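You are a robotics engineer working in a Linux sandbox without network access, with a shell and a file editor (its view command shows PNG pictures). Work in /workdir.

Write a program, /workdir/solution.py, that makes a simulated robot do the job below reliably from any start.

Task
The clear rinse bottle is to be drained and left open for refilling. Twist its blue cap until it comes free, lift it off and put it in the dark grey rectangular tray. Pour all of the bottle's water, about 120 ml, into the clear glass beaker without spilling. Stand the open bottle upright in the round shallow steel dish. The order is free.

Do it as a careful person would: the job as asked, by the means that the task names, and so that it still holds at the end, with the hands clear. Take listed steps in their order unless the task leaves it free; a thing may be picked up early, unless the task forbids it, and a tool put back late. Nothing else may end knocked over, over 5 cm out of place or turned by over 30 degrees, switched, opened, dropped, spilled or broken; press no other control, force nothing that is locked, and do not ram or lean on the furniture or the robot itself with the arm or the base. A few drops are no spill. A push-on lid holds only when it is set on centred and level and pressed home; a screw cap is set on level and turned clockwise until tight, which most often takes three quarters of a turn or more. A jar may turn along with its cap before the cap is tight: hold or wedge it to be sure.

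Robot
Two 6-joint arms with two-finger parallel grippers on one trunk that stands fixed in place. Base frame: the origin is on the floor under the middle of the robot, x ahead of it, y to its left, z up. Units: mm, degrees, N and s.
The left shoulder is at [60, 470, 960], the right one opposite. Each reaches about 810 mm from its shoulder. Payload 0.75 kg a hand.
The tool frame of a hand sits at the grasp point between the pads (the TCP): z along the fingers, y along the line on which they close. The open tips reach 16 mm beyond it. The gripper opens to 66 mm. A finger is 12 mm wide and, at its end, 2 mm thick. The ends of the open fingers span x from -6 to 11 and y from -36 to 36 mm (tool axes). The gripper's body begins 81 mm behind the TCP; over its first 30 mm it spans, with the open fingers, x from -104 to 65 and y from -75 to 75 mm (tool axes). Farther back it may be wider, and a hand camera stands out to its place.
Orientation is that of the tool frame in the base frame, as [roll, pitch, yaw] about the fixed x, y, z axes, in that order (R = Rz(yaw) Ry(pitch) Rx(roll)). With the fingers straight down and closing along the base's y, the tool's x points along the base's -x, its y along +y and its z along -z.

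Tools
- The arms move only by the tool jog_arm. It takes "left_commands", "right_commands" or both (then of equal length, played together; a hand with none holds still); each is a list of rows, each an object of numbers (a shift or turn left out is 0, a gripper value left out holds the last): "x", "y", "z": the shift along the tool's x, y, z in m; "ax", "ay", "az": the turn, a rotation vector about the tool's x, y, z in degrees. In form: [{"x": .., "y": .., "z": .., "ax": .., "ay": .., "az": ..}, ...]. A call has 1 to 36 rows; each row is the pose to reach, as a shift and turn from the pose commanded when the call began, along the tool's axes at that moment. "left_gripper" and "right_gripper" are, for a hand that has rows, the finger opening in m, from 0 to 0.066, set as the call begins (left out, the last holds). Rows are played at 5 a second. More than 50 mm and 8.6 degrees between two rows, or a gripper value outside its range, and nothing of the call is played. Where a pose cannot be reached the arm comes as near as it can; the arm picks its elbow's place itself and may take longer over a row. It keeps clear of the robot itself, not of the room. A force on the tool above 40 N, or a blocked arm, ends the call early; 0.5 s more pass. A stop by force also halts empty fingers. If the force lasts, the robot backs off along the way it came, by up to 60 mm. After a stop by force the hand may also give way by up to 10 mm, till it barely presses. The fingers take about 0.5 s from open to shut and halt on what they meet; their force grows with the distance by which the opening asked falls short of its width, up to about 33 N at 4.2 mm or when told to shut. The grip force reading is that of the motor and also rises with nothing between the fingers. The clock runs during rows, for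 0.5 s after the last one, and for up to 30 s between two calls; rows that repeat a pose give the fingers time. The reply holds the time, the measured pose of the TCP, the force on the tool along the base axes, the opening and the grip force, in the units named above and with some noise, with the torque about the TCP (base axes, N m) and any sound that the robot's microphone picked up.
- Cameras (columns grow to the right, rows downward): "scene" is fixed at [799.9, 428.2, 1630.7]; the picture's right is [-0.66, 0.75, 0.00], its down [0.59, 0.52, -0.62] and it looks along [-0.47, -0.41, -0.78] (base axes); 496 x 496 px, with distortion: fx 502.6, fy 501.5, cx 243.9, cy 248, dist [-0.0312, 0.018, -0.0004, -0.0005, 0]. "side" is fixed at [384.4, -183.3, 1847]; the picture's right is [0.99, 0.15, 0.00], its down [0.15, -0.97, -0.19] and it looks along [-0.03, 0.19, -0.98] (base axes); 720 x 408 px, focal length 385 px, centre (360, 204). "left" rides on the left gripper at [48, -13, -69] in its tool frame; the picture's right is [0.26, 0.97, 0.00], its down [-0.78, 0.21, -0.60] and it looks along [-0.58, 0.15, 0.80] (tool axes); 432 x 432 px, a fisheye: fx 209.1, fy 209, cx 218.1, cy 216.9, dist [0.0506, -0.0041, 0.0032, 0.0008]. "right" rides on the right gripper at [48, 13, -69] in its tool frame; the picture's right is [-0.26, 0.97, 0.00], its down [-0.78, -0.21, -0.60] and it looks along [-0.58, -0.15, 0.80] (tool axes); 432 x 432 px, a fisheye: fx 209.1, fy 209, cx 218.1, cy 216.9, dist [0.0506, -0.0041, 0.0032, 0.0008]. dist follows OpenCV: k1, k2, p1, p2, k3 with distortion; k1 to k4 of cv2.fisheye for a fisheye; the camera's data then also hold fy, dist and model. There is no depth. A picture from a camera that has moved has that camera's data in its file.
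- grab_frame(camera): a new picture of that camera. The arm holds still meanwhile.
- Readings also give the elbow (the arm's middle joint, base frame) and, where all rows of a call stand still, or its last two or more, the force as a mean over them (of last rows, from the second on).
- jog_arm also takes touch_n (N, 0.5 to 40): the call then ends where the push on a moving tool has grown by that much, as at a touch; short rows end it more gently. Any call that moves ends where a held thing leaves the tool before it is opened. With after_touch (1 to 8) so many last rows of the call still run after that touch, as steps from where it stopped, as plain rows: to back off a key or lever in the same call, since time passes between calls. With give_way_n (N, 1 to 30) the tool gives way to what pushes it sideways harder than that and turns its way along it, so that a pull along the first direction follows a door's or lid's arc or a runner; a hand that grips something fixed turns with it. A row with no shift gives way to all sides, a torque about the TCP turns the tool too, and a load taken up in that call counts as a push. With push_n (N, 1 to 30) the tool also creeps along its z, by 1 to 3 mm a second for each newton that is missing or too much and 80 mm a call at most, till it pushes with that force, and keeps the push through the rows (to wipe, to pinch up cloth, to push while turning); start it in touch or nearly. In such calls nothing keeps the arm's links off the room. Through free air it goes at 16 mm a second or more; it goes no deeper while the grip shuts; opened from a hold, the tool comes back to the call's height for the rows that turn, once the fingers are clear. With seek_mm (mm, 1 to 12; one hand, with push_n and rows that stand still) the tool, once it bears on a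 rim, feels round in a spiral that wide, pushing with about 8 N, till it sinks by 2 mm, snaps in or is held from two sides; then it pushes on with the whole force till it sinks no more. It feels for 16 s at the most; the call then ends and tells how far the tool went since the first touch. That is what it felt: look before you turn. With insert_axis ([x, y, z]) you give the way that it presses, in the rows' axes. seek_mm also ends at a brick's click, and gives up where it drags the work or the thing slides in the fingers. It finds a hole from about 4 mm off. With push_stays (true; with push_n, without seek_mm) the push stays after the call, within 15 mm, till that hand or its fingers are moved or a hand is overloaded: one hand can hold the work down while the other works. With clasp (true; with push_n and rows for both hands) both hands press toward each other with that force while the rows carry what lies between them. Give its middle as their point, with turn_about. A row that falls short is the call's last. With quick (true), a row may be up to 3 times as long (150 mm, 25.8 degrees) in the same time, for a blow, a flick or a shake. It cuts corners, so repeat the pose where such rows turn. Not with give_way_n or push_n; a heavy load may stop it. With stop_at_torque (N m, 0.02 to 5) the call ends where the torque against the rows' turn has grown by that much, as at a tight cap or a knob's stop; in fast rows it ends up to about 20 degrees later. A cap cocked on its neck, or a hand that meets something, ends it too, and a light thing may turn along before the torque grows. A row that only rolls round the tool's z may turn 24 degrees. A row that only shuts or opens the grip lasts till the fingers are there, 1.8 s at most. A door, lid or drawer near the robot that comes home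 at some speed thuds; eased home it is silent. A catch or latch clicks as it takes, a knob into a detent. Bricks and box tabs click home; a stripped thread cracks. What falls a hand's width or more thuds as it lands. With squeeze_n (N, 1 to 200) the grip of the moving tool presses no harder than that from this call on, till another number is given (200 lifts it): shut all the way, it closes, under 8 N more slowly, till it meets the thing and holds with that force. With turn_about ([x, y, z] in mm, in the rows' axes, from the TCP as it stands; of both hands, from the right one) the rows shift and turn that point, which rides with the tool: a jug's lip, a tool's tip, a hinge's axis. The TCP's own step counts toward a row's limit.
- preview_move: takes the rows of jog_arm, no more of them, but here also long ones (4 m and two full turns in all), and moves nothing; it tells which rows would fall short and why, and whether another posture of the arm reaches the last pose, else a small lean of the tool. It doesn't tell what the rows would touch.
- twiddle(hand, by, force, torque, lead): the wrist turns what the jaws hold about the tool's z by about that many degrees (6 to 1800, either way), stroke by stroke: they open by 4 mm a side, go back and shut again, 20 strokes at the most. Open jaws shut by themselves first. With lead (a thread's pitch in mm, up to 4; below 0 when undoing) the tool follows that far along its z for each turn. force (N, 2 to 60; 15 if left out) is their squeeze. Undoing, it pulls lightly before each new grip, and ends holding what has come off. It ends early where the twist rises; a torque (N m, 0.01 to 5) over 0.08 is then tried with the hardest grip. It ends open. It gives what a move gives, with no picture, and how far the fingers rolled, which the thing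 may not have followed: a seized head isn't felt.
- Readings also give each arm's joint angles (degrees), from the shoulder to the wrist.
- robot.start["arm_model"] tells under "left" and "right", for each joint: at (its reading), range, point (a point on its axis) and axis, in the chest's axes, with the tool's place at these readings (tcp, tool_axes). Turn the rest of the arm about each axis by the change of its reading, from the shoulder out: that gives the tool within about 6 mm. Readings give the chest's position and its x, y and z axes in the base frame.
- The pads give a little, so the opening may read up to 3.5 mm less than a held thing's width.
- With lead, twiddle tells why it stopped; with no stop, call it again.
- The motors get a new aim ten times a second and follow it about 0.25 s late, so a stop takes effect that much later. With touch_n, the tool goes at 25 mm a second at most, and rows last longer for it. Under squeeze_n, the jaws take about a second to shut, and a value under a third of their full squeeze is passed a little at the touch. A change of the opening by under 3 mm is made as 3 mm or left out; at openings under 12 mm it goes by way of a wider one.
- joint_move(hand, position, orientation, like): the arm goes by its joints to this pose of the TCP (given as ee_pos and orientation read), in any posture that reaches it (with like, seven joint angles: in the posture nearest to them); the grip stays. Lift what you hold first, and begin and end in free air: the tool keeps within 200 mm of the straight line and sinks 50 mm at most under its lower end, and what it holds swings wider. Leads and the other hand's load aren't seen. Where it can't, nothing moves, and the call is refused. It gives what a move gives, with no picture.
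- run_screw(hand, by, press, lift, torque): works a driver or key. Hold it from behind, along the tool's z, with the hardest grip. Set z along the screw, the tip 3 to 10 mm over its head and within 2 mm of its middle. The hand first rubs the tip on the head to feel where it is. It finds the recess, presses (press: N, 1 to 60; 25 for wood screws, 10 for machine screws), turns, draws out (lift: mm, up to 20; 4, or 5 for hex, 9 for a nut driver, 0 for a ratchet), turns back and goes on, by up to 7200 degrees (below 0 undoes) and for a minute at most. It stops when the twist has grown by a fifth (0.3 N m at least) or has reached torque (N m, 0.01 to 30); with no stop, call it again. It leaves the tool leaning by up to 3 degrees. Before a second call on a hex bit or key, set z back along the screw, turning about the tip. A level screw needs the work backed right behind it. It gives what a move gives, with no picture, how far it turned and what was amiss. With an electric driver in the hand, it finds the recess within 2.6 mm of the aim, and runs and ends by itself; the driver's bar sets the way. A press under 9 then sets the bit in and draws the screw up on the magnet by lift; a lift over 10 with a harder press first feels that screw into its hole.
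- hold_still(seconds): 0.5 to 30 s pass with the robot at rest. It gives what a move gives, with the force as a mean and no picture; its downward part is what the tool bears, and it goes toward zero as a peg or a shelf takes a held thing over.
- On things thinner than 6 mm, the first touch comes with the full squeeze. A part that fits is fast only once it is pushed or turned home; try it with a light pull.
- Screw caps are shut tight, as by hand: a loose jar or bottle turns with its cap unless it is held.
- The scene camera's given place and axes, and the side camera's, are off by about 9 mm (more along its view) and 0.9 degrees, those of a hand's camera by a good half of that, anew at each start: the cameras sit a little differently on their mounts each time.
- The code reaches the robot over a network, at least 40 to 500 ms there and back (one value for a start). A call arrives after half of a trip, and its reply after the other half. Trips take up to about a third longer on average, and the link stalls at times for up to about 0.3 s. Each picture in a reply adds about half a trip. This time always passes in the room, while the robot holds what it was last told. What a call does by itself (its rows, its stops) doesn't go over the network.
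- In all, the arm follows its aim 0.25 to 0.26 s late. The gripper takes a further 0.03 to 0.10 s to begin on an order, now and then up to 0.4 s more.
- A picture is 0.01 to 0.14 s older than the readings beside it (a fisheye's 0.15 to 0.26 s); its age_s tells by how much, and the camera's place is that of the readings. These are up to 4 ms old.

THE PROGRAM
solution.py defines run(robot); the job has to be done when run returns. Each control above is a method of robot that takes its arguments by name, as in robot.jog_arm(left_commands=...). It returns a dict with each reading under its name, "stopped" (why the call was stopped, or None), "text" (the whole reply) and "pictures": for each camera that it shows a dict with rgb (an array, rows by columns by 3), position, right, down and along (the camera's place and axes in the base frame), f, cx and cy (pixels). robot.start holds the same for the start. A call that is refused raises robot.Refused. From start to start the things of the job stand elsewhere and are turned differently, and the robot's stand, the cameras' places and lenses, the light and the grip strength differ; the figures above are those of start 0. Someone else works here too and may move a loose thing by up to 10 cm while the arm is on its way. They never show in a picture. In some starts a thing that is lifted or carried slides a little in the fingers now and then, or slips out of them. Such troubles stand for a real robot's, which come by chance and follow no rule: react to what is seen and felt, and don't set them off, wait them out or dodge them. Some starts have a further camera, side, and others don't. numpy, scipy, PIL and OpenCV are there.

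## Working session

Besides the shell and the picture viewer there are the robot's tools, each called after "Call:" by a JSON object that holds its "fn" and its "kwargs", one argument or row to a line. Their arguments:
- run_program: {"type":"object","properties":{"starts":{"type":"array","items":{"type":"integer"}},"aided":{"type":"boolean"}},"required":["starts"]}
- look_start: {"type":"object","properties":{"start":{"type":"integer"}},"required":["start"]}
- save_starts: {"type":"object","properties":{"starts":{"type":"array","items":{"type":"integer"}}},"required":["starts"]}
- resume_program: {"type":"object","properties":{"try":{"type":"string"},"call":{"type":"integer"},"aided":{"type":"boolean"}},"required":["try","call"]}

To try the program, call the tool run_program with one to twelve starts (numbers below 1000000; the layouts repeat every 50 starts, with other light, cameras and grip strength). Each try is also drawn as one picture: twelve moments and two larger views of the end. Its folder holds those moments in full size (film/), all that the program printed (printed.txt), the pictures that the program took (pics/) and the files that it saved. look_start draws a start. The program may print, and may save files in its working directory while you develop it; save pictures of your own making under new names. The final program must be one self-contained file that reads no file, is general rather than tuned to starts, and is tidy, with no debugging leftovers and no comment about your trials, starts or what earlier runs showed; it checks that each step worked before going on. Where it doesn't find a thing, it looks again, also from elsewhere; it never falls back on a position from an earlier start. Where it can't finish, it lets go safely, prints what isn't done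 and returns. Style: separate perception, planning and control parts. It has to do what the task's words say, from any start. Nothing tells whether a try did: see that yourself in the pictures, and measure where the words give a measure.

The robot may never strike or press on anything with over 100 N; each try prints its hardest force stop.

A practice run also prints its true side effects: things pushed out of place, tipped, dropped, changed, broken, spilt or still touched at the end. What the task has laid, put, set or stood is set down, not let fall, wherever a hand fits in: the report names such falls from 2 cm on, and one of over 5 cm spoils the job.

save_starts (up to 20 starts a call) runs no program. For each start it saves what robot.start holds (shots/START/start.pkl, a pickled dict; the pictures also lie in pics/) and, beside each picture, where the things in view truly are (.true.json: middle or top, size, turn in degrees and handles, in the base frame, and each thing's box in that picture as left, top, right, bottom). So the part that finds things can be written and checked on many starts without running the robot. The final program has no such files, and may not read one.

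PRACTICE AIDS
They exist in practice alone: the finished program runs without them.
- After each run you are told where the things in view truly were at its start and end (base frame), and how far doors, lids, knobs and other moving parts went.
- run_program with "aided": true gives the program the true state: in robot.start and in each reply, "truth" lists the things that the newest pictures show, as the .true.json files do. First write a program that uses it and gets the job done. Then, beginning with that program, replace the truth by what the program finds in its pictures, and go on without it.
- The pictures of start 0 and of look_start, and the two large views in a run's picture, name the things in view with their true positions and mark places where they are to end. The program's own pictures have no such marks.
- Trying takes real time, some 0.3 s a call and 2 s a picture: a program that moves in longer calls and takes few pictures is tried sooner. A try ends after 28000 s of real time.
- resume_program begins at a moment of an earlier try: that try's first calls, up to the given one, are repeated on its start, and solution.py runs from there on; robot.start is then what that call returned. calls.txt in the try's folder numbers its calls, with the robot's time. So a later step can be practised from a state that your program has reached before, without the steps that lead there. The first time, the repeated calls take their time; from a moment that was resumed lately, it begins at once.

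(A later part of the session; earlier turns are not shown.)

```bash
cd /workdir && cat src/30_shapes.py
```

```text
# --------------------------------------------------------------------------- perception: things

BOTTLE_RADIUS, SHOULDER_HEIGHT, BOTTLE_HEIGHT, CAP_OVER_FOOT = 35.0, 88.0, 136.0, 129.5
DISH_FLOOR, TRAY_FLOOR = 14.0, 4.0
CELL = 2.0
WIDE_REACHES = (16, 10, 6, 3, 2)  # pixels, round by round, for a guess that may be a centimetre or two off


def arc(radius, z, start=0.0, stop=360.0, step=7.5):
    a = np.radians(np.linspace(start, stop, max(3, int(abs(stop - start) / step))))
    return np.c_[radius * np.cos(a), radius * np.sin(a), np.full(len(a), float(z))]


def cylinder_outline(eye, radius, bottom, top):
    """Silhouette of an upright cylinder."""
    facing, half = bearing(eye), np.degrees(np.arccos(min(1.0, radius / max(np.hypot(*eye[:2]), 1e-6))))
    near, far = (facing - half, facing + half), (facing + half, facing + 360 - half)
    curves = [arc(radius, top, *(far if eye[2] > top else near))]
    if half > 6:
        curves.append(arc(radius, bottom, *(near if eye[2] > bottom else far)))
        heights = np.linspace(bottom, top, 5 + int((top - bottom) / 8))[1:-1, None]
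        curves += [radius * level(a) + UP * heights for a in near]
    return curves


def match(view, channel, kind, xs, ys, z, outlines, strong, stride=1.3):
    """For each outline (points and inward normals), the share of it that shows as an edge around each cell."""
    pad = int(max(np.abs(points).max() for points, _ in outlines) / CELL) + 2
    more = CELL * np.arange(1, pad + 1)
    image, valid = view.plan(channel, *(np.r_[v[0] - more[::-1], v, v[-1] + more] for v in (xs, ys)), z)
    valid = cv2.erode(valid.astype(np.uint8), np.ones((5, 5), np.uint8))
    maps = {}

    def edges(way):
        if way not in maps:
            dx, dy = stride * level(way)[:2]
            before, after = (cv2.warpAffine(image, np.float32([[1, 0, s * dy], [0, 1, s * dx]]), image.shape[::-1])
                             for s in (1, -1))
            e = np.clip(response(before, image, after, kind) / strong, -1, 1).astype(np.float32)
            e = np.where(valid, cv2.dilate(e, np.ones((2, 2), np.uint8)), np.float32(0.25))
            maps[way] = np.where(valid, e - cv2.blur(np.maximum(e, 0), (15, 15)) * 0.5, e)
        return maps[way]

    scores = np.zeros((len(outlines), len(xs), len(ys)), np.float32)
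    for score, (points, normals) in zip(scores, outlines):
        for (i, j), normal in zip(np.round(points[:, :2] / CELL).astype(int) + pad, normals):
            score += edges(15 * round(bearing(normal) / 15) % 360)[i:i + len(xs), j:j + len(ys)] / len(points)
    return scores


def rings(radius, scales):
    return [(arc(radius * s, 0)[:-1], -arc(1, 0)[:-1]) for s in scales]


class Shape:
    """A thing's look, and the height `z` at which its origin is expected.

    `contrast` is that of a clear edge and `blur` the model's own error in mm; from nearer than `near` that error
    shows in the picture. A sighting counts if it is seen from at least the slope `steepness`, shows the share `least`
    of its edges and fits better than `doubt`. Where its `scores` tell no heading, each of `headings` is tried.
    """
    headings = (0.0,)

    def __init__(self, name, above_table):
        self.name, self.z = name, TABLE_Z + above_table


class Cap(Shape):
    """Ribbed blue cylinder; its origin is its middle."""
    radius, height, scales = 23.1, 26.0, (0.9, 1.0, 1.1, 1.2)
    contrast, blur, near = 0.12, 0.5, 130.0
    steepness, least, doubt = 0.55, 0.65, 0.8

    def edges(self, view, eye):
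        return [(c, view.navy, "rise") for c in cylinder_outline(eye, self.radius, -self.height / 2, self.height / 2)]

    def scores(self, view, xs, ys, z):
        blue = np.clip((view.blue - 0.14) / 0.14, 0, 1).astype(np.float32)
        return match(view, cv2.GaussianBlur(blue, (0, 0), 1.0), "rise", xs, ys, z + self.height / 2,
                     rings(self.radius, self.scales), 0.3).max(0), None


class LyingCap(Cap):
    """The cap on its side, its axis along x."""
    ON_SIDE = turn([0, 1, 0], 90)
    headings, scales = np.arange(0, 180, 15.0), (0.7, 0.8, 0.9, 1.0)
    steepness = 0.7

    def edges(self, view, eye):
        return [(c @ self.ON_SIDE.T, channel, kind) for c, channel, kind in super().edges(view, eye @ self.ON_SIDE)]


class LyingBottle(LyingCap):
    """The closed bottle on its side: the cap, and behind it the dark outline of the glass."""
    headings, blur, near = np.arange(0, 360, 15.0), 3.0, 300.0
    steepness, least, doubt = 0.6, 0.5, 0.55

    def edges(self, view, eye):
        abreast = at_height(eye @ self.ON_SIDE, 0)
        _, *body = cylinder_outline(abreast, BOTTLE_RADIUS - 1, 2 - CAP_OVER_FOOT, SHOULDER_HEIGHT - CAP_OVER_FOOT)
        _, skirt, *_ = cylinder_outline(abreast, self.radius, -self.height / 2, self.height / 2)
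        top, _, *sides = super().edges(view, eye)
        return [top, *sides, (skirt @ self.ON_SIDE.T, view.blue, "step")] + [(c @ self.ON_SIDE.T, view.grey, "line") for c in body]


class Beaker(Shape):
    """Glass whose rim shows as a thin dark ring; its origin is the middle of the rim."""
    radius, contrast, blur, near = 34.0, 0.06, 0.7, 130.0
    steepness, least, doubt = 0.5, 0.75, 0.75

    def edges(self, view, eye):
        return [(arc(self.radius, 0), view.grey, "line")]

    def scores(self, view, xs, ys, z):
        return match(view, view.grey, "line", xs, ys, z, rings(self.radius, (0.92, 0.96, 1.0, 1.04, 1.08)),
                     0.08, stride=2.0).max(0), None


class Mouth(Beaker):
    """The open bottle's mouth, a smaller ring of the same look."""
    radius, contrast, blur = 17.0, 0.06, 1.5


class Dish(Shape):
    """Steel dish; its origin is the middle of the rim."""
    radius, floor_radius, depth = 72.0, 65.5, 40.0
    contrast, blur, near = 0.08, 4.0, 420.0
    steepness, least, doubt = 0.85, 0.7, 0.5

    def edges(self, view, eye):
        floor = arc(self.floor_radius, -self.depth, bearing(eye), bearing(eye) + 360)
        through = floor + (eye - floor) * self.depth / (eye[2] + self.depth)
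        floor = floor[np.hypot(through[:, 0], through[:, 1]) < self.radius - 6]
        return [(c, view.grey, kind) for c, kind in ((arc(self.radius, 0), "fall"), (floor, "rise")) if len(c) > 3]

    def scores(self, view, xs, ys, z):
        scales = (0.94, 0.97, 1.0, 1.03, 1.06)
        rim = match(view, view.grey, "fall", xs, ys, z, rings(self.radius, scales), 0.2).max(0)
        floor = match(view, view.grey, "rise", xs, ys, z - self.depth, rings(self.floor_radius, scales), 0.2).max(0)
        return 0.5 * (rim + cv2.dilate(floor, np.ones((5, 5), np.uint8))), None


class Tray(Shape):
    """Dark rectangular tray whose walls show as darker bands; its origin is the middle of the rim."""
    half, radius, height = np.array([107.8, 63.2, 0.0]), 125.0, 25.0
    contrast, blur, near = 0.2, 1.5, 350.0
    steepness, least, doubt = 0.6, 0.45, 0.75

    def sides(self):
        for out in np.array([[1, 0, 0], [0, 1, 0], [-1, 0, 0], [0, -1, 0]]):
            reach = np.cross(UP, out) * (self.half - 12)
            count = int(np.linalg.norm(reach) / 6)
            yield np.linspace(out * self.half - reach, out * self.half + reach, count), out

    def edges(self, view, eye):
        return [(side - UP * self.height * ((eye - side[0]) @ out > 0), view.grey, "fall") for side, out in self.sides()]

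    def scores(self, view, xs, ys, z):
        points = np.concatenate([side for side, _ in self.sides()])
        normals = np.concatenate([np.tile(-out, (len(side), 1)) for side, out in self.sides()])
        yaws = np.arange(0, 180, 5.0)
        outlines = [(points @ turn(UP, yaw).T, normals @ turn(UP, yaw).T) for yaw in yaws]
        soft = cv2.GaussianBlur(view.grey, (0, 0), 2.0)
        scores = match(view, soft, "line", xs, ys, z - self.height / 2, outlines, 0.3, stride=5.0)
        return scores.max(0), yaws[scores.argmax(0)]


class Sighting:
    """A shape fitted to the edges in one view: place, axes, spread of the place, and how well it fits."""

    def __init__(self, shape, view, place, axes, reaches=(9, 6, 3, 2), lean=2.5):
        self.shape, self.view = shape, view
        x, zoom = np.r_[place, 0, 0, 0], np.clip(shape.near / np.linalg.norm(place - view.origin), 1.0, 3.0)
        for reach in reaches:
            points, found, normals, weight, shown = self.trace(x[:3], from_rotvec(x[3:]) @ axes, reach * zoom)

            def misfit(x):
                drawn = view.project(x[:3] + points @ (from_rotvec(x[3:]) @ axes).T)
                return np.r_[((drawn - found) * normals).sum(1) * weight / max(0.5, 0.2 * reach) / zoom,
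                             x[3:] / [lean, lean, 10], (x[:3] - place) / 25]

            fit = least_squares(misfit, x, loss="cauchy", max_nfev=12)
            x = np.r_[fit.x[:3], np.clip(fit.x[3:5], -7 * lean, 7 * lean), fit.x[5]]
        self.local, self.axes = (x[:3] - view.origin) @ view.axes, from_rotvec(x[3:]) @ axes
        self.spread = np.linalg.inv(fit.jac.T @ fit.jac + 1e-4 * np.eye(6))[:3, :3]
        self.shown = shown.mean()
        self.quality = ((np.abs(misfit(x)[:len(points)]) < 1.6) * weight).sum() / max(shown.sum(), 1)

    @property
    def place(self):
        return self.view.origin + self.view.axes @ self.local

    def trace(self, place, axes, reach):
        view, parts = self.view, []
        for points, channel, kind in self.shape.edges(view, (view.origin - place) @ axes):
            px = view.project(place + points @ axes.T)
            normals = normals_of(px)
            normals *= np.sign(((view.project(place) - px) * normals).sum(1).sum())
            shift, strength = snap(channel, px, normals, reach, kind)
            found = px + normals * shift[:, None]
            shown = (sample(view.valid, px) > 0.99) & (sample(view.valid, found) > 0.99)
            parts.append((points, found, normals, np.clip(2 * strength / self.shape.contrast - 1, 0, 1) * shown, shown))
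        return (np.concatenate(column) for column in zip(*parts))


def best_of(sightings):
    return max(sightings, key=lambda sighting: sighting.quality * sighting.shown)


def search(shape, view, low, high, count=3):
    """The best fits of a shape whose origin lies at its height between the corners `low` and `high`."""
    xs, ys = (np.arange(a, b, CELL) for a, b in zip(low[:2], high[:2]))
    score, yaws = shape.scores(view, xs, ys, shape.z)
    sightings = []
    for _ in range(count):
        i, j = np.unravel_index(score.argmax(), score.shape)
        if score[i, j] < 0.3:
            break
        sightings.append(best_of(Sighting(shape, view, np.array([xs[i], ys[j], shape.z]), turn(UP, yaw), (5, 3, 2))
                                 for yaw in (shape.headings if yaws is None else [yaws[i, j]])))
        sightings[-1].score = score[i, j]
        score[np.hypot(xs[:, None] - xs[i], ys - ys[j]) < 30] = 0
    return sightings


def track_cap(view, place, axis=UP):
    return Sighting(CAP, view, place, swing_onto(UP, axis), WIDE_REACHES)


def cap_shows(view, place):
    """Whether the picture is blue where the cap's near wall should be."""
    facing = bearing(view.origin - place)
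    wall = np.concatenate([arc(CAP.radius, z, facing - 30, facing + 30) for z in (-6, 0, 6)])
    px = view.project(place + wall)
    share = np.mean(100 * sample(view.blue, px) > 0.15 * np.exp(sample(view.grey, px)))
    log("  confirm blue", share)
    return share > 0.6


def find_held_cap(view, place, axis):
    """The cap on the held bottle, as seen from above."""
    found = search(Cap("held cap", place[2] - TABLE_Z), view, place[:2] - 60, place[:2] + 60, 1)
    return best_of(track_cap(view, guess, axis) for guess in [place] + [sighting.place for sighting in found])


def find_mouth(view, place, axis):
    """The mouth of the held bottle, which may have slid by some centimetres from `place`."""
    axes, span = swing_onto(UP, axis), np.arange(-30, 30.1, 1.5)
    shifts = np.stack(np.meshgrid(span, span, [0.0]), -1).reshape(-1, 3)
    values = (sample(view.grey, view.project(place + (shifts[:, None] + arc(MOUTH.radius + more, 0)) @ axes.T))
              for more in (-3, 0, 3))
    score = np.clip(response(*values, "line") / 0.12, -1, 1).mean(1)
    sightings = []
    for _ in range(3):
        shift = shifts[score.argmax()]
        sightings.append(Sighting(MOUTH, view, place + axes @ shift, axes, (4, 3, 2), lean=5.0))
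        score[np.linalg.norm(shifts - shift, axis=1) < 5] = -1
    return best_of(sightings)


def stream_shows(view, lip, across):
    """Whether a thin bright line hangs under the lip."""
    drop = np.arange(8.0, 40.0, 2.0)[:, None, None]
    aside = np.arange(-10, 10.1, 0.5)[:, None] + np.linspace(-0.3, 0.3, 7) * (drop - drop.mean())
    before, middle, after = (sample(view.grey, view.project(lip - UP * drop[..., None] + across * (aside + s)[..., None]))
                             for s in (-3, 0, 3))
    return np.median(middle - np.maximum(before, after), axis=0).max() > 0.022


BEAKER, DISH, TRAY = Beaker("beaker", 95), Dish("dish", 42), Tray("tray", 24)
CAP, LYING_BOTTLE = Cap("capped bottle", CAP_OVER_FOOT), LyingBottle("lying bottle", BOTTLE_RADIUS)
LOOSE_CAP, LYING_CAP = Cap("loose cap", 15), LyingCap("lying cap", 25)
MOUTH, MOUTH_IN_DISH = Mouth("open bottle", BOTTLE_HEIGHT), Mouth("bottle in the dish", BOTTLE_HEIGHT + DISH_FLOOR)
```

```bash
cd /workdir && cat src/35_map.py src/40_plan.py
```

```text
# --------------------------------------------------------------------------- perception: the map

class Eye:
    """A hand camera on an arm whose joints read off by unknown amounts.

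    `errors` holds the seven joint offsets, then a small turn and shift of the camera on its mount.
    """
    SPREAD = np.array([1.2, 1.2, 0.01, 1.2, 3.0, 3.0, 3.0, 0.5, 0.5, 0.5, 1.0, 1.0, 1.0])

    def __init__(self, model):
        self.model = model
        self.errors = np.zeros(13)
        self.mount = None

    def pose(self, reading):
        """Place and axes of the camera at these joint readings."""
        p, R = self.model.forward(reading + self.errors[:7])
        return p + R @ (self.mount[0] + self.errors[10:]), R @ from_rotvec(self.errors[7:10]) @ self.mount[1]

    def slopes(self, reading, point):
        """How a point that rides with the camera moves with each error."""
        axes, pivots, _, R = self.model.chain(reading + self.errors[:7])
        origin = self.pose(reading)[0]
        return np.c_[np.radians(np.cross(axes, point - pivots)).T, np.radians(np.cross(R.T, point - origin)).T, R]


class Map:
    """Places of the things on the table and the errors of both arms, adjusted together to all sightings."""

    def __init__(self, eyes):
        self.eyes = list(eyes)
        self.places = []
        self.heights = []  # what is known of each place's height: its value and its spread
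        self.current, self.headings = {}, {}
        self.records = []
        self.ties = set()  # places that link the two arms, and so are never doubted
        self.spread = np.diag(np.tile(Eye.SPREAD, len(self.eyes)) ** 2)

    def __contains__(self, shape):
        return shape in self.current

    def __getitem__(self, shape):
        return self.places[self.current[shape]].copy()

    def axes(self, shape):
        return turn(UP, self.headings.get(shape, 0.0))

    def forget(self, *shapes):
        for shape in shapes:
            self.current.pop(shape, None)

    def expect(self, shape, place):
        """Give a thing a new place, of which there is no sighting yet."""
        self.current[shape] = len(self.places)
        self.places.append(place)
        self.heights.append((shape.z, 1.0))
        self.adjust()

    def record(self, sighting, index):
        view, local = sighting.view, sighting.local
        size_error = np.hypot(0.01, 0.3 * np.linalg.norm(local) / (view.focal[0] * sighting.shape.radius))
        spread = view.axes.T @ sighting.spread @ view.axes + np.outer(local, local) * size_error ** 2
        return view.eye, view.reading, index, local, spread + np.eye(3) * (sighting.shape.blur ** 2 + 1.2)

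    def linearise(self, record):
        """Miss, slopes over all unknowns and spread of one record, in the base frame."""
        eye, reading, index, local, spread = record
        origin, axes = eye.pose(reading)
        seen = origin + axes @ local
        slopes = np.zeros((3, 13 * len(self.eyes) + 3 * len(self.places)))
        k = 13 * self.eyes.index(eye)
        slopes[:, k:k + 13] = eye.slopes(reading, seen)
        if index is None:
            return seen, slopes, axes @ spread @ axes.T
        k = 13 * len(self.eyes) + 3 * index
        slopes[:, k:k + 3] = -np.eye(3)
        return seen - self.places[index], slopes, axes @ spread @ axes.T

    def surprise(self, sighting):
        """How far, in standard deviations, a sighting lies from the thing's height and from its known place."""
        seen, slopes, spread = self.linearise(self.record(sighting, None))
        high = abs(seen[2] - sighting.shape.z) / np.sqrt((slopes @ self.spread @ slopes.T + spread)[2, 2] + 4)
        if sighting.shape not in self:
            return high, np.inf
        miss, slopes, spread = self.linearise(self.record(sighting, self.current[sighting.shape]))
        return high, np.sqrt(miss @ np.linalg.solve(slopes @ self.spread @ slopes.T + spread + np.eye(3), miss))

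    def add(self, sighting):
        """Take a sighting in; a thing that is not where it was gets a new place."""
        shape, seen = sighting.shape, self.linearise(self.record(sighting, None))[0]
        if shape not in self or self.surprise(sighting)[1] > (4.5 if gap(seen, self[shape]) > 20 else 7.5):
            self.expect(shape, seen)
        self.headings[shape] = bearing(sighting.axes[:, 0])
        self.take_in(sighting, self.current[shape])

    def tie(self, sighting, eye, reading, place, blur):
        """Link the arms by a thing that one sees and the other holds at `place`, give or take `blur` along its tool's axes.

        Returns the place that suits both best.
        """
        origin, axes = eye.pose(reading)
        to_camera, index = eye.mount[1].T, len(self.places)
        self.records.append((eye, reading, index, (place - origin) @ axes, to_camera @ np.diag(blur ** 2) @ to_camera.T))
        self.places.append(place)
        self.heights.append((place[2], 1e3))
        self.ties.add(index)
        self.take_in(sighting, index)
        return self.places[index]

    def take_in(self, sighting, index):
        self.records.append(self.record(sighting, index))
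        self.adjust()
        view = sighting.view
        view.origin, view.axes = view.eye.pose(view.reading)

    def adjust(self):
        split = 13 * len(self.eyes)
        prior = np.concatenate([Eye.SPREAD] * len(self.eyes) + [[1e3, 1e3, spread] for _, spread in self.heights]) ** -2.0
        for sweep in range(4):
            off = np.concatenate([eye.errors for eye in self.eyes] +
                                 [UP * (p[2] - z) for p, (z, _) in zip(self.places, self.heights)])
            normal, pull = np.diag(prior), prior * off
            for record in self.records:
                miss, slopes, spread = self.linearise(record)
                weight = np.linalg.inv(spread)
                if sweep and record[2] not in self.ties:
                    weight /= 1 + miss @ weight @ miss / 9
                normal += slopes.T @ weight @ slopes
                pull += slopes.T @ weight @ miss
            self.spread = np.linalg.inv(normal)
            step = -self.spread @ pull
            for eye, change in zip(self.eyes, step[:split].reshape(-1, 13)):
                eye.errors += change
            self.places = [p + change for p, change in zip(self.places, step[split:].reshape(-1, 3))]

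    def spot(self, view, shape):
        """The sighting of a thing in a view, if there is a trustworthy one."""
        if shape in self:
            low, high = self[shape][:2] - 125, self[shape][:2] + 125
        else:
            low, high = np.maximum([190, -640], view.origin[:2] - 360), np.minimum([740, 640], view.origin[:2] + 360)
        found = search(shape, view, low, high)
        if isinstance(shape, Cap) and shape in self:
            found.append(Sighting(shape, view, self[shape], self.axes(shape), WIDE_REACHES))
        best, best_rank = None, shape.doubt
        for sighting in found:
            way = view.origin - sighting.place
            high_by, off_by = self.surprise(sighting)
            is_bottle = shape is BEAKER and any(gap(sighting.place, self[top]) < 55 for top in (CAP, MOUTH) if top in self)
            followed = shape is CAP and shape in self and gap(sighting.place, self[shape]) < 30
            plausible = np.linalg.norm(way) < 480 and (followed or unit(way)[2] > shape.steepness) and high_by < 3.5
            rank = sighting.quality + 0.15 * (off_by < 4.5)
            if plausible and not is_bottle and sighting.shown > shape.least and rank > best_rank:
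                best, best_rank = sighting, rank
        return best

    def confirms(self, view, shape):
        """Whether a close view, which may show only a part of a thing, has it still in its place."""
        seen = Sighting(shape, view, self[shape], self.axes(shape), (12, 8, 5, 3))
        log("  confirm", shape.name, seen.place - self[shape], "q%.2f shown%.2f" % (seen.quality, seen.shown))
        return seen.shown < 0.25 or (seen.quality > 0.4 and gap(seen.place, self[shape]) < 12)

    def follow(self, view, shape):
        """Take in a close view of a thing that is expected near its place; tells whether it was there."""
        seen = Sighting(shape, view, self[shape], self.axes(shape), WIDE_REACHES)
        log("  follow", shape.name, seen.place - self[shape], "q%.2f shown%.2f" % (seen.quality, seen.shown))
        there = seen.quality > shape.doubt - 0.1 and gap(seen.place, self[shape]) < 25
        if there:
            self.add(seen)
        return there

    def observe(self, view, *shapes):
        """Take in what a view shows of these things; returns the sightings by thing."""
        seen = {}
        for shape in shapes:
            sighting = self.spot(view, shape)
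            if sighting:
                self.add(sighting)
                seen[shape] = sighting
        return seen


# --------------------------------------------------------------------------- planning

BOTTLE_PROFILE = np.array([[0, SHOULDER_HEIGHT, 116, BOTTLE_HEIGHT], [BOTTLE_RADIUS, BOTTLE_RADIUS, 20, 20]])  # height, radius
LIP_RADIUS, CAP_BELOW_MOUTH = 18.0, 6.5
GRIP_HEIGHT, GRIP_DEPTH, GRIP_DIP = 82.0, 22.0, 12.0  # the bottle fits only deep between the flaring fingers
CAP_GRIP, DEEP_CAP_GRIP = np.array([[2.0, 0.0, 9.0], [2.0, 0.0, 2.0]])  # the middle of a pinched cap, in tool axes
CARRY_Z = BEAKER.z + 25
TWIST_PLACE = np.array([364.0, -149.0, CARRY_Z])
WAIT_PLACE = np.array([457.0, 157.0, CARRY_Z + 20])
POUR_REACH = 690.0  # farther out, the shoulder is too weak to raise the full bottle
BEAKER_LEEWAY = 42.0
PLATFORM_FRONT, PLATFORM_Z = 200.0, 833.0
ROLLS = np.arange(50.0, 136.0, 5.0)
HAND_CORNERS = np.array([[x, y, z] for x, half, z in (
    (4, 38, 16), (4, 48, -17), (-24, 55, -50), (20, 60, -50), (-28, 75, -74), (-4, 75, -74), (20, 75, -74),
    (-28, 75, -98), (20, 75, -111), (-66, 21, -96), (-102, 21, -96), (-111, 21, -117), (52, 24, -66), (65, 24, -80),
    (40, 40, -150), (45, 45, -200)) for y in np.linspace(-half, half, 5)], float)


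class Hold:
    """How the bottle sits in the hand: the middle of its mouth and its axis, in tool axes."""
    DEEPER_PER_WIDTH, DOWN_TO_NECK = 3.7, 49.0

    def __init__(self, tool, mouth, width):
        p, R = tool
        self.mouth, self.axis = (mouth - p) @ R, UP @ R
        self.width, self.slid = width, 0.0

    @property
    def by_neck(self):
        return self.width < 50

    def feel(self, width):
        """A bottle that slides goes deeper between the flaring fingers, which shut a little, or sinks till they catch its neck."""
        if width < 50 and not self.by_neck:
            self.mouth, self.width = self.mouth - self.DOWN_TO_NECK * self.axis, width
        elif self.width - width > 0.5 and not self.by_neck:
            deeper = self.DEEPER_PER_WIDTH * (self.width - width)
            self.mouth, self.width, self.slid = self.mouth - UP * deeper, width, self.slid + deeper

    def blur(self):
        """How well the bottle's place is known along the tool's axes; the fingers keep it centred between them."""
        return np.array([3.0 + self.slid, 1.5, 3.0 + self.slid])

    def refit(self, tool, mouth):
        """Take the mouth to be where it was seen; a bottle that has slid has also swung about its middle."""
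        p, R = tool
        mouth = (mouth - p) @ R * [1, 0, 1]
        if self.slid:
            self.axis = unit(self.axis + UP * (mouth - self.mouth)[2] / (BOTTLE_HEIGHT / 2))
        self.mouth = mouth

    def placed(self, tool, below_mouth=0.0):
        """A point on the bottle's axis, and the axis."""
        p, R = tool
        return p + R @ (self.mouth - below_mouth * self.axis), R @ self.axis

    def surface(self):
        heights = np.arange(0, BOTTLE_HEIGHT + 1, 8.0)
        skin = np.concatenate([arc(np.interp(h, *BOTTLE_PROFILE), h - BOTTLE_HEIGHT, step=20) for h in heights])
        return self.mouth + skin @ swing_onto(UP, self.axis).T

    def lowest(self, tool):
        p, R = tool
        return (p + self.surface() @ R.T)[:, 2].min()

    def room_round_cap(self):
        """How far the other hand's fingertips, turning round the cap, stay above the fingers that hold the bottle."""
        tip = self.mouth - (CAP_BELOW_MOUTH + 7) * self.axis + 24 * np.cross(self.axis, [0, 1, 0])
        return np.interp(tip[2], FINGER_OUTLINE[:3, 2], FINGER_OUTLINE[:3, 0]) - tip[0]

    def carried(self, arm, place):
        """Tool pose over a place, the hand in line with the arm and the bottle's foot at the place's height."""
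        R = tool_axes(arm.heading_to(place), GRIP_DIP)
        return place + UP * (BOTTLE_HEIGHT - (R @ self.mouth)[2]), R

    def upright(self, foot, heading):
        """Tool pose that stands the bottle on `foot`."""
        R = tool_axes(heading, GRIP_DIP)
        R = swing_onto(R @ self.axis, UP) @ R
        return foot + UP * BOTTLE_HEIGHT - R @ self.mouth, R


def viewpoint(arm, target, distance, dip, veer):
    """Tool pose whose camera has the target in the clear part of its picture."""
    R = tool_axes(arm.heading_to(target) + veer, dip)
    return target - R @ (distance * turn([0, 1, 0], -10) @ UP + [48, 0, -69]), R


def side_pose(place, heading, back, z):
    """Tool pose with the TCP `back` before a place and at height z, fingers almost level."""
    return at_height(place - level(heading) * back, z), tool_axes(heading, GRIP_DIP)


def grasp_pose(foot, heading):
    dip = np.radians(GRIP_DIP)
    return side_pose(foot, heading, -GRIP_DEPTH * np.cos(dip), foot[2] + GRIP_HEIGHT - GRIP_DEPTH * np.sin(dip))


def twisting_pose(holder, cap, axis, height):
    """Tool pose on the cap's axis, with the camera on the side away from the arm that holds the bottle."""
    R = swing_onto(UP, axis) @ tool_axes(holder.heading_to(cap) + 180, 90)
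    return cap + axis * height - 2 * R[:, 0], R


def room_for_grasp(arm, place, heading, obstacles):
    """How far a hand round the bottle at `place` keeps from the obstacles (rim, radius); -inf if it cannot get there."""
    p, R = grasp_pose(at_height(place, TABLE_Z), heading)
    if arm.solve(p, R) is None:
        return -np.inf
    points = p + HAND_CORNERS @ R.T
    room = np.maximum(points[:, 0] - PLATFORM_FRONT, points[:, 2] - PLATFORM_Z).min()
    for rim, radius in obstacles:
        room = min(room, np.maximum(np.hypot(*(points - rim)[:, :2].T) - radius, points[:, 2] - rim[2]).min())
    return room


def best_heading(arm, place, obstacles):
    """Heading for a hand round the bottle at `place`: clear of the obstacles and easy for the arm."""
    def cost(veer):
        heading = arm.heading_to(place) + veer
        p, R = grasp_pose(at_height(place, TABLE_Z), heading)
        cramped = 215 - gap(p - R[:, 2] * arm.model.hand, arm.model.shoulder)
        return 0.2 * abs(veer) + 3 * max(0, 16 - room_for_grasp(arm, place, heading, obstacles)) + 0.3 * max(0, cramped)

    return arm.heading_to(place) + min(range(-50, 51, 5), key=cost)


def roomy_spot(arm, place, obstacles):
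    """The nearest place with room for the arm's grasp to which the bottle can go straight, low over the bench."""
    def clearance(p):
        return min([gap(p, rim) - radius for rim, radius in obstacles] + [BOTTLE_RADIUS + 8])

    def cost(spot):
        squeezed = clearance(place) - min(map(clearance, np.linspace(place, spot, 12)))
        room = room_for_grasp(arm, spot, best_heading(arm, spot, obstacles), obstacles)
        return gap(spot, place) + 20 * max(0, 16 - room) + 100 * squeezed

    return min((np.array([x, y, CAP.z]) for x in range(330, 451, 40) for y in range(-80, 321, 40)), key=cost)


def pouring_postures(arm, hold, beaker):
    """A posture high over the beaker and one for each of ROLLS.

    The bottle rolls about the line from the wrist to its lip, so the wrist joints alone do the pouring and the
    lip stays put. Before the water comes, the shoulder holds the bottle's body clear of the rim.
    """
    lip = beaker - 14 * level(arm.heading_to(beaker) - 52) + UP * 26
    lever = UP * arm.model.hand + hold.mouth + LIP_RADIUS * unit(np.cross(UP, hold.axis))
    ahead = tool_axes(arm.heading_to(lip), 16)[:, 2]
    wrist, unrolled = lip - ahead * np.linalg.norm(lever), frame(ahead, UP) @ frame(lever, hold.axis).T
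    body = np.vstack([hold.surface(), HAND_CORNERS])
    postures, q, lift = [], None, 0.0
    for roll in ROLLS[::-1]:
        R = turn(ahead, roll) @ unrolled
        p = wrist + R[:, 2] * arm.model.hand
        q = arm.posture(p, R, q)
        points = p + body @ R.T
        beside = np.maximum(np.hypot(*(points - beaker)[:, :2].T) - BEAKER.radius - 11, 0)
        per_degree = np.radians(np.hypot(*(points - arm.model.shoulder)[:, :2].T))
        floor = np.maximum(beaker[2] + 12 - 2 * beside, TABLE_Z + 60)
        lift = max(lift, ((floor - points[:, 2]) / per_degree).max())
        postures.insert(0, q - SHOULDER * lift)
    return q - SHOULDER * ((CARRY_Z - points[:, 2]) / per_degree).max(), postures


def pouring_place(arm, beaker):
    """Where a beaker that stands too far from the pouring arm should go: if that will do, only as far as it may stay."""
    excess = gap(beaker, arm.model.shoulder) - POUR_REACH
    shift = excess + 15 if excess > BEAKER_LEEWAY - 8 else min(excess + 15, BEAKER_LEEWAY - 5)
    return beaker - shift * level(arm.heading_to(beaker))


def overhead_axes(arm, *places, along=None):
    """Tool axes, as steep as can be, with which the arm reaches these places and the air above them.

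    With `along`, the fingers close across that heading.
    """
    heading = arm.heading_to(places[0])
    for dip in range(90, 49, -5):
        R = tool_axes(heading, dip, 0.0 if along is None else wrap(2 * (heading - along)) / 2)
        if all(arm.solve(p + UP * up, R, least_bend=35.0) is not None for p in places for up in (-20, 90)):
            return R
    raise Trouble(f"the {arm.name} arm cannot reach {np.round(places[0])} from above")


def free_spot(obstacles, y):
    """A place on the bench, about at y, that is well clear of the obstacles (rim, radius)."""
    def cost(spot):
        return 0.1 * gap(spot, (400, y)) - min([gap(spot, rim) - radius for rim, radius in obstacles] + [100])

    return min((np.array([x, y + aside, TABLE_Z]) for x in (360, 400, 440) for aside in range(-150, 151, 30)), key=cost)


def lies_in_tray(cap, tray, axes):
    return bool(np.all(np.abs((cap - tray) @ axes)[:2] < TRAY.half[:2] - CAP.radius + 4))
```

```bash
cd /workdir && cat src/50_arm.py src/55_scout.py
```

```text
# --------------------------------------------------------------------------- control: the arms

class Link:
    """The robot and its newest readings."""

    def __init__(self, robot):
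        self.robot = robot
        self.readings = dict(robot.start)

    def call(self, name, **arguments):
        try:
            reply = getattr(self.robot, name)(**arguments)
        except self.robot.Refused as refusal:
            raise Refusal(f"{name} was refused: {refusal}") from refusal
        self.readings.update(reply)
        return reply


class Arm:
    """Moves one arm by true poses, allowing for its joint offsets and for the friction in its soft joints."""
    # Reading less aim (degrees) after a joint has turned up (first row) or down: at no load, and per N m.
    LAG = np.array([[-0.2, -0.4, 0, -0.15, -0.2, -0.2, -0.25], [0.2, 0.85, 0, 0.35, 0.2, 0.3, 0.25]])
    LAG_PER_OWN = np.array([[0, 0.075, 0, 0.0, 0, 0.1, 0], [0, 0.21, 0, 0.12, 0, 0.3, 0]])
    LAG_PER_HELD = np.array([[0, 0.45, 0, 0.5, 1.5, 1.0, 3.0], [0, 0.7, 0, 0.65, 1.5, 1.2, 3.0]])
    LEARNING = np.array([0.4, 0.6, 0, 0.4, 0.1, 0.3, 0.1])
    OPEN = 66.0

    def __init__(self, link, name):
        self.link, self.name = link, name
        start = link.robot.start
        self.model = ArmModel(start["arm_model"][name], np.array(start["chest position"], float))
        self.eye = Eye(self.model)
        self.waiting_pose = np.array([400.0, 300 if name == "left" else -330, 1100]), tool_axes(0, 90)
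        self.learnt = np.zeros((2, 7))
        self.load = 0.0
        self.held_cap = None  # its middle, in the tool's axes
        self.free_bend = 60.0  # with its elbow bent more than this, the arm can fold in one go
        self.aim = self.reading
        self.mount_score = 0.0

    @property
    def reading(self):
        return np.array(self.link.readings[self.name + "_joint angles"], float)

    @property
    def width(self):
        return self.link.readings[self.name + "_width"]

    @property
    def joints(self):
        return self.reading + self.eye.errors[:7]

    @property
    def pose(self):
        return self.model.forward(self.joints)

    @property
    def bend(self):
        return self.joints[3] - self.model.crank

    def lag(self, q):
        own, held = self.model.torques(q)
        return self.LAG + self.LAG_PER_OWN * own + self.LAG_PER_HELD * held * self.load + self.learnt

    def heading_to(self, point):
        return bearing(point - self.model.shoulder)

    def solve(self, p, R, near=None, least_bend=8.0):
        """True joint angles for a pose, or None. Without `near`, a level hand gets its wrist bent up, any other down."""
        low, high = self.model.range.T + self.eye.errors[:7]
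        found = [q for q in self.model.inverse(p, R)
                 if np.all((q > low + 3) & (q < high - 3) | (low == high)) and q[3] - self.model.crank > least_bend]
        if near is None:
            return min(found, default=None, key=lambda q: q[5] if R[2, 2] > -0.4 else abs(q[4]))
        return min(found, default=None, key=lambda q: np.abs(q - near).sum())

    def posture(self, p, R, near=None):
        q = self.solve(p, R, near)
        if q is None:
            raise Trouble(f"the {self.name} arm cannot reach {np.round(p)}")
        return q

    def row(self, start, aim):
        """Shift (m) and turn (degrees) from one joint aim to another, in the first one's tool axes."""
        (p0, R0), (p, R) = self.model.forward(start), self.model.forward(aim)
        return np.r_[(p - p0) @ R0 / 1000, to_rotvec(R0.T @ R)]

    def aim_at(self, q):
        """Go to a true posture by the joints; returns why the robot stopped, if it did."""
        aim = q - self.eye.errors[:7] - self.lag(q).mean(0)
        place, axes = self.model.forward(aim)
        stopped = self.link.call("joint_move", hand=self.name, position=place.tolist(), like=aim.tolist(),
                                 orientation=Rotation.from_matrix(axes).as_euler("xyz", degrees=True).tolist())["stopped"]
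        self.aim = self.reading if stopped else aim
        return stopped

    def halt(self, why):
        """After a stop the robot's aim is unknown: set it anew where the arm stands, and report."""
        self.aim = self.reading
        self.aim_at(self.joints)
        raise (ForceStop if "force" in why else Trouble)(f"the {self.name} arm was {why.split(';')[0]}")

    def send(self, aims, **grip):
        """Play these joint aims, a row each."""
        steps = []
        for start, aim in zip([self.aim] + aims, aims):
            row = self.row(start, aim)
            count = int(max(np.linalg.norm(row[:3]) / 0.046, np.linalg.norm(row[3:]) / 8.2)) + 1
            steps += list(np.linspace(start, aim, count + 1)[1:])
        for part in np.array_split(steps, (len(steps) + 35) // 36):
            rows = [dict(zip(("x", "y", "z", "ax", "ay", "az"), self.row(self.aim, aim).tolist())) for aim in part]
            stopped = self.link.call("jog_arm", **{self.name + "_commands": rows}, **grip)["stopped"]
            if stopped:
                self.halt(stopped)
            self.aim = part[-1]

    def thread(self, postures, step, spin):
        """Even, eased steps along a chain of postures: at most `step` mm and `spin` degrees each."""
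        chain = np.array([self.joints] + list(postures))
        places = np.array([self.model.forward(q)[0] for q in chain])
        turns = np.abs(np.diff(chain, axis=0))
        costs = np.max([np.linalg.norm(np.diff(places, axis=0), axis=1) / step,
                        turns.sum(1) / (1.6 * spin), turns.max(1) / spin], axis=0)
        along = np.r_[0, np.cumsum(costs + 1e-6)]
        t = np.linspace(0, 1, int(1.3 * along[-1]) + 3)[1:]
        t = along[-1] * (t - 0.3 * np.sin(2 * np.pi * t) / (2 * np.pi))
        return np.array([np.interp(t, along, column) for column in chain.T]).T

    def trace(self, postures, step, spin, learn=False):
        """Run through true postures, each joint aimed ahead by its lag.

        The aims end in the middle of the friction's play, where the joints do not creep.
        """
        path, last = self.thread(postures, step, spin) - self.eye.errors[:7], self.reading
        away = np.abs(path - last) > 0.12
        moves, backward = away.any(0), (path[away.argmax(0), range(7)] < last).astype(int)
        aims = []
        for q in path:
            for j in np.flatnonzero(np.abs(q - last) > 0.12):
                backward[j], last[j] = q[j] < last[j], q[j]
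            lag = self.lag(q)
            aims.append(q - np.where(moves, lag[backward, range(7)], lag.mean(0)))
        self.send(aims + aims[-1:] * 2 + [q - lag.mean(0)])
        if learn:
            self.learnt[backward, range(7)] += moves * self.LEARNING * np.clip(self.reading - q, -1.0, 1.0)
            self.learnt = np.clip(self.learnt, -1.2, 1.2)

    def fold(self, goal, stair, step=25.0, spin=6.0):
        """Go to a posture with shoulder and elbow taking turns, the hand's pitch kept meanwhile.

        When both fold the arm at once, their friction reads as a force on the tool that can reach the limit.
        """
        start = self.joints
        count = int(np.abs(goal - start)[[1, 3]].min() / stair) + 1
        for q in np.linspace(start, goal, count + 1)[1:]:
            raised = self.joints + SHOULDER * (q[1] - self.joints[1])
            p, R = self.model.forward(raised)
            kept = self.solve(p + (self.pose[1] - R)[:, 2] * self.model.hand, self.pose[1], self.joints)
            self.trace([raised if kept is None or np.abs(kept - raised).max() > 25 else kept], step, spin)
            self.trace([q], step, spin)

    def follow(self, postures, step=25.0, spin=6.0, learn=True):
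        """Run through true postures; a move that friction has stopped is finished by folding."""
        try:
            self.trace(postures, step, spin, learn)
        except ForceStop:
            change = postures[-1] - self.joints
            if change[1] > -0.5 or abs(change[6] + change[4]) > 45:
                raise
            self.free_bend = min(85.0, max(self.free_bend, self.bend + 15))
            self.fold(postures[-1], 8.0 if step > 15 else 1.5, step, spin)

    def glide(self, p, R=None, step=25.0, spin=6.0, learn=True):
        """Go straight to a pose."""
        p0, R0 = self.pose
        change = np.zeros(3) if R is None else to_rotvec(R @ R0.T)
        count = int(max(np.linalg.norm(p - p0) / 20, np.linalg.norm(change) / 8)) + 1
        postures = [self.joints]
        for share in np.arange(1, count + 1) / count:
            postures.append(self.posture(p0 + (p - p0) * share, from_rotvec(change * share) @ R0, postures[-1]))
        if np.abs(np.diff(postures, axis=0)).max() > 100:
            raise Trouble(f"the {self.name} wrist would have to flip on its way")
        self.follow(postures[1:], step, spin, learn)

    def settle(self, p, R, step=25.0, spin=6.0, within=1.8):
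        """Glide to a pose and take up what is left over."""
        for _ in range(3):
            self.glide(p, R, step, spin)
            if np.linalg.norm(self.pose[0] - p) < within:
                break

    def swing(self, p, R):
        """Go by the joints, in free air and with nothing that could spill."""
        q = self.posture(p, R)
        try:
            stopped = self.aim_at(q)
        except Refusal:
            stopped = self.aim_at(self.posture(*self.waiting_pose)) or self.aim_at(q)
        if stopped:
            self.aim_at(self.joints)
            self.free_bend = min(85.0, max(self.free_bend, self.bend + 15))
            self.draw_in()
            if stopped := self.aim_at(q):
                self.halt(stopped)

    def rise(self, z):
        """Go up to a height: straight where the arm can, else by its shoulder."""
        p, R = self.pose
        if p[2] < z - 5 and self.solve(at_height(p, z), R, self.joints) is not None:
            self.glide(at_height(p, z), step=12, learn=False)
        elif p[2] < z - 5:
            lift = np.degrees((z - p[2]) / gap(p, self.model.shoulder))
            self.follow([self.joints - SHOULDER * lift - ELBOW * 0.8], 12, learn=False)

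    def lower(self, p, R, start=10.0):
        """Let a held thing down to where it should rest at tool place p, and on till the arm feels it stand."""
        self.settle(p + UP * start, R, step=10, within=2.5)
        for height in np.r_[np.arange(start - 7, 8, -7), np.arange(2.0, -23, -4)]:
            self.glide(p + UP * height, R, learn=False)
            reached = self.pose[0][2] - p[2]
            if reached - height > 5.0 and reached > 19:
                raise Trouble("something is in the way of the held thing")
            if reached - height > 3.0 and height < 0:
                return
        raise Trouble("nothing was felt under the held thing")

    def draw_in(self):
        """Bring a stretched arm nearer, rising a little."""
        if self.bend < self.free_bend - 2:
            more = self.free_bend + 3 - self.bend
            self.fold(self.joints + more * (ELBOW - 0.62 * SHOULDER - 0.38 * WRIST * np.cos(np.radians(self.joints[4]))), 9.0)

    def park(self):
        """Go to the waiting place over the arm's own side of the bench."""
        self.draw_in()
        self.swing(*self.waiting_pose)

    def grip(self, width, squeeze=200):
        self.send([self.aim] * (3 if squeeze == 200 else 8), **{self.name + "_gripper": width / 1000}, squeeze_n=squeeze)
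        return self.width

    def look(self):
        """A picture from the hand camera, placed by the calibrated arm."""
        view = View(self.link.call("grab_frame", camera=self.name)["pictures"][self.name])
        if self.mount_score < 0.6 and self.width > self.OPEN - 2:
            readings = self.link.readings
            axes = Rotation.from_euler("xyz", readings[self.name + "_orientation"], degrees=True).as_matrix()
            *mount, score = fit_mount(view, np.array(readings[self.name + "_ee_pos"]), axes, self.width)
            if score > self.mount_score:
                self.eye.mount, self.mount_score = mount, score
        view.eye, view.reading = self.eye, self.reading
        view.origin, view.axes = self.eye.pose(view.reading)
        view.hide_fingers(*self.pose, self.width)
        if self.held_cap is not None:
            self.measure_cap(view)
        return view

    def measure_cap(self, view):
        """See how the held cap sits between the fingers, and leave it out of the view."""
        p, R = self.pose
        cap = track_cap(view, p + R @ self.held_cap, -R[:, 2])
        log("cap in hand", (cap.place - p) @ R, cap.quality, cap.shown, angle_between(cap.axes[:, 2], -R[:, 2]))
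        if cap.quality > 0.6:
            self.held_cap = (cap.place - p) @ R
        for z in (-CAP.height / 2, 0, CAP.height / 2):
            view.hide(p + R @ self.held_cap + arc(CAP.radius + 1, z, step=30) @ cap.axes.T)


# --------------------------------------------------------------------------- control: looking for things

class Scout:
    """Points the hand cameras at the bench and keeps the map up to date."""
    ROUND = np.array([[400, 80], [380, 300], [540, 120], [310, 120], [520, 380], [300, 400], [420, -40], [560, -20]])

    def __init__(self, left, right):
        self.left, self.right = left, right
        self.map = Map([left.eye, right.eye])

    @staticmethod
    def turn_to(arm, target, distance, veer=0.0, steepest=90):
        """Point the camera at a place as steeply as the arm can; tells whether it could."""
        for dip in range(steepest, 39, -10):
            pose = viewpoint(arm, target, distance, dip, veer)
            if arm.solve(*pose, least_bend=52.0) is not None:
                arm.swing(*pose)
                return True
        return False

    def gaze(self, arm, target, distance, shapes, veer=0.0):
        """Look at a place; returns the sightings of these things."""
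        return self.map.observe(arm.look(), *shapes) if self.turn_to(arm, target, distance, veer) else {}

    def find_any(self, arm, shapes, distance, also=(), veer=0.0):
        """Look from near by at a thing that has one of these shapes, and tell which.

        If it is not about where it was, search the arm's side of the bench.
        """
        for place in [None, *self.ROUND * (1, 1 if arm is self.left else -1)]:
            if place is not None:
                self.gaze(arm, at_height(place, max(shapes[0].z, BEAKER.z)), 280, shapes, veer)
            for shape in shapes:
                if shape in self.map and shape in self.gaze(arm, self.map[shape], distance, (shape, *also), veer):
                    self.map.forget(*(other for other in shapes if other is not shape))
                    return shape
                self.map.forget(shape)
        raise Trouble(f"the {shapes[0].name} was not found")

    def find(self, arm, shape, distance, also=(), veer=0.0):
        return self.map[self.find_any(arm, (shape,), distance, also, veer)]

    def survey(self):
        """Find all four things. Seeing each from several sides also calibrates the arms."""
        left, right = self.left, self.right
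        right.park()
        left.park()
        self.map.observe(left.look(), CAP, DISH)
        self.gaze(left, np.array([400.0, 60.0, CAP.z]), 270, (CAP, BEAKER), veer=20)
        self.map.observe(right.look(), TRAY, BEAKER)
        self.find(left, DISH, 270)
        left.park()
        self.gaze(right, np.array([400.0, -60.0, BEAKER.z]), 300, (CAP, BEAKER, TRAY), veer=-20)
        self.find(right, BEAKER, 220, (CAP,), veer=30)
        self.find(right, TRAY, 300, (BEAKER,), veer=-30)
        right.park()
```

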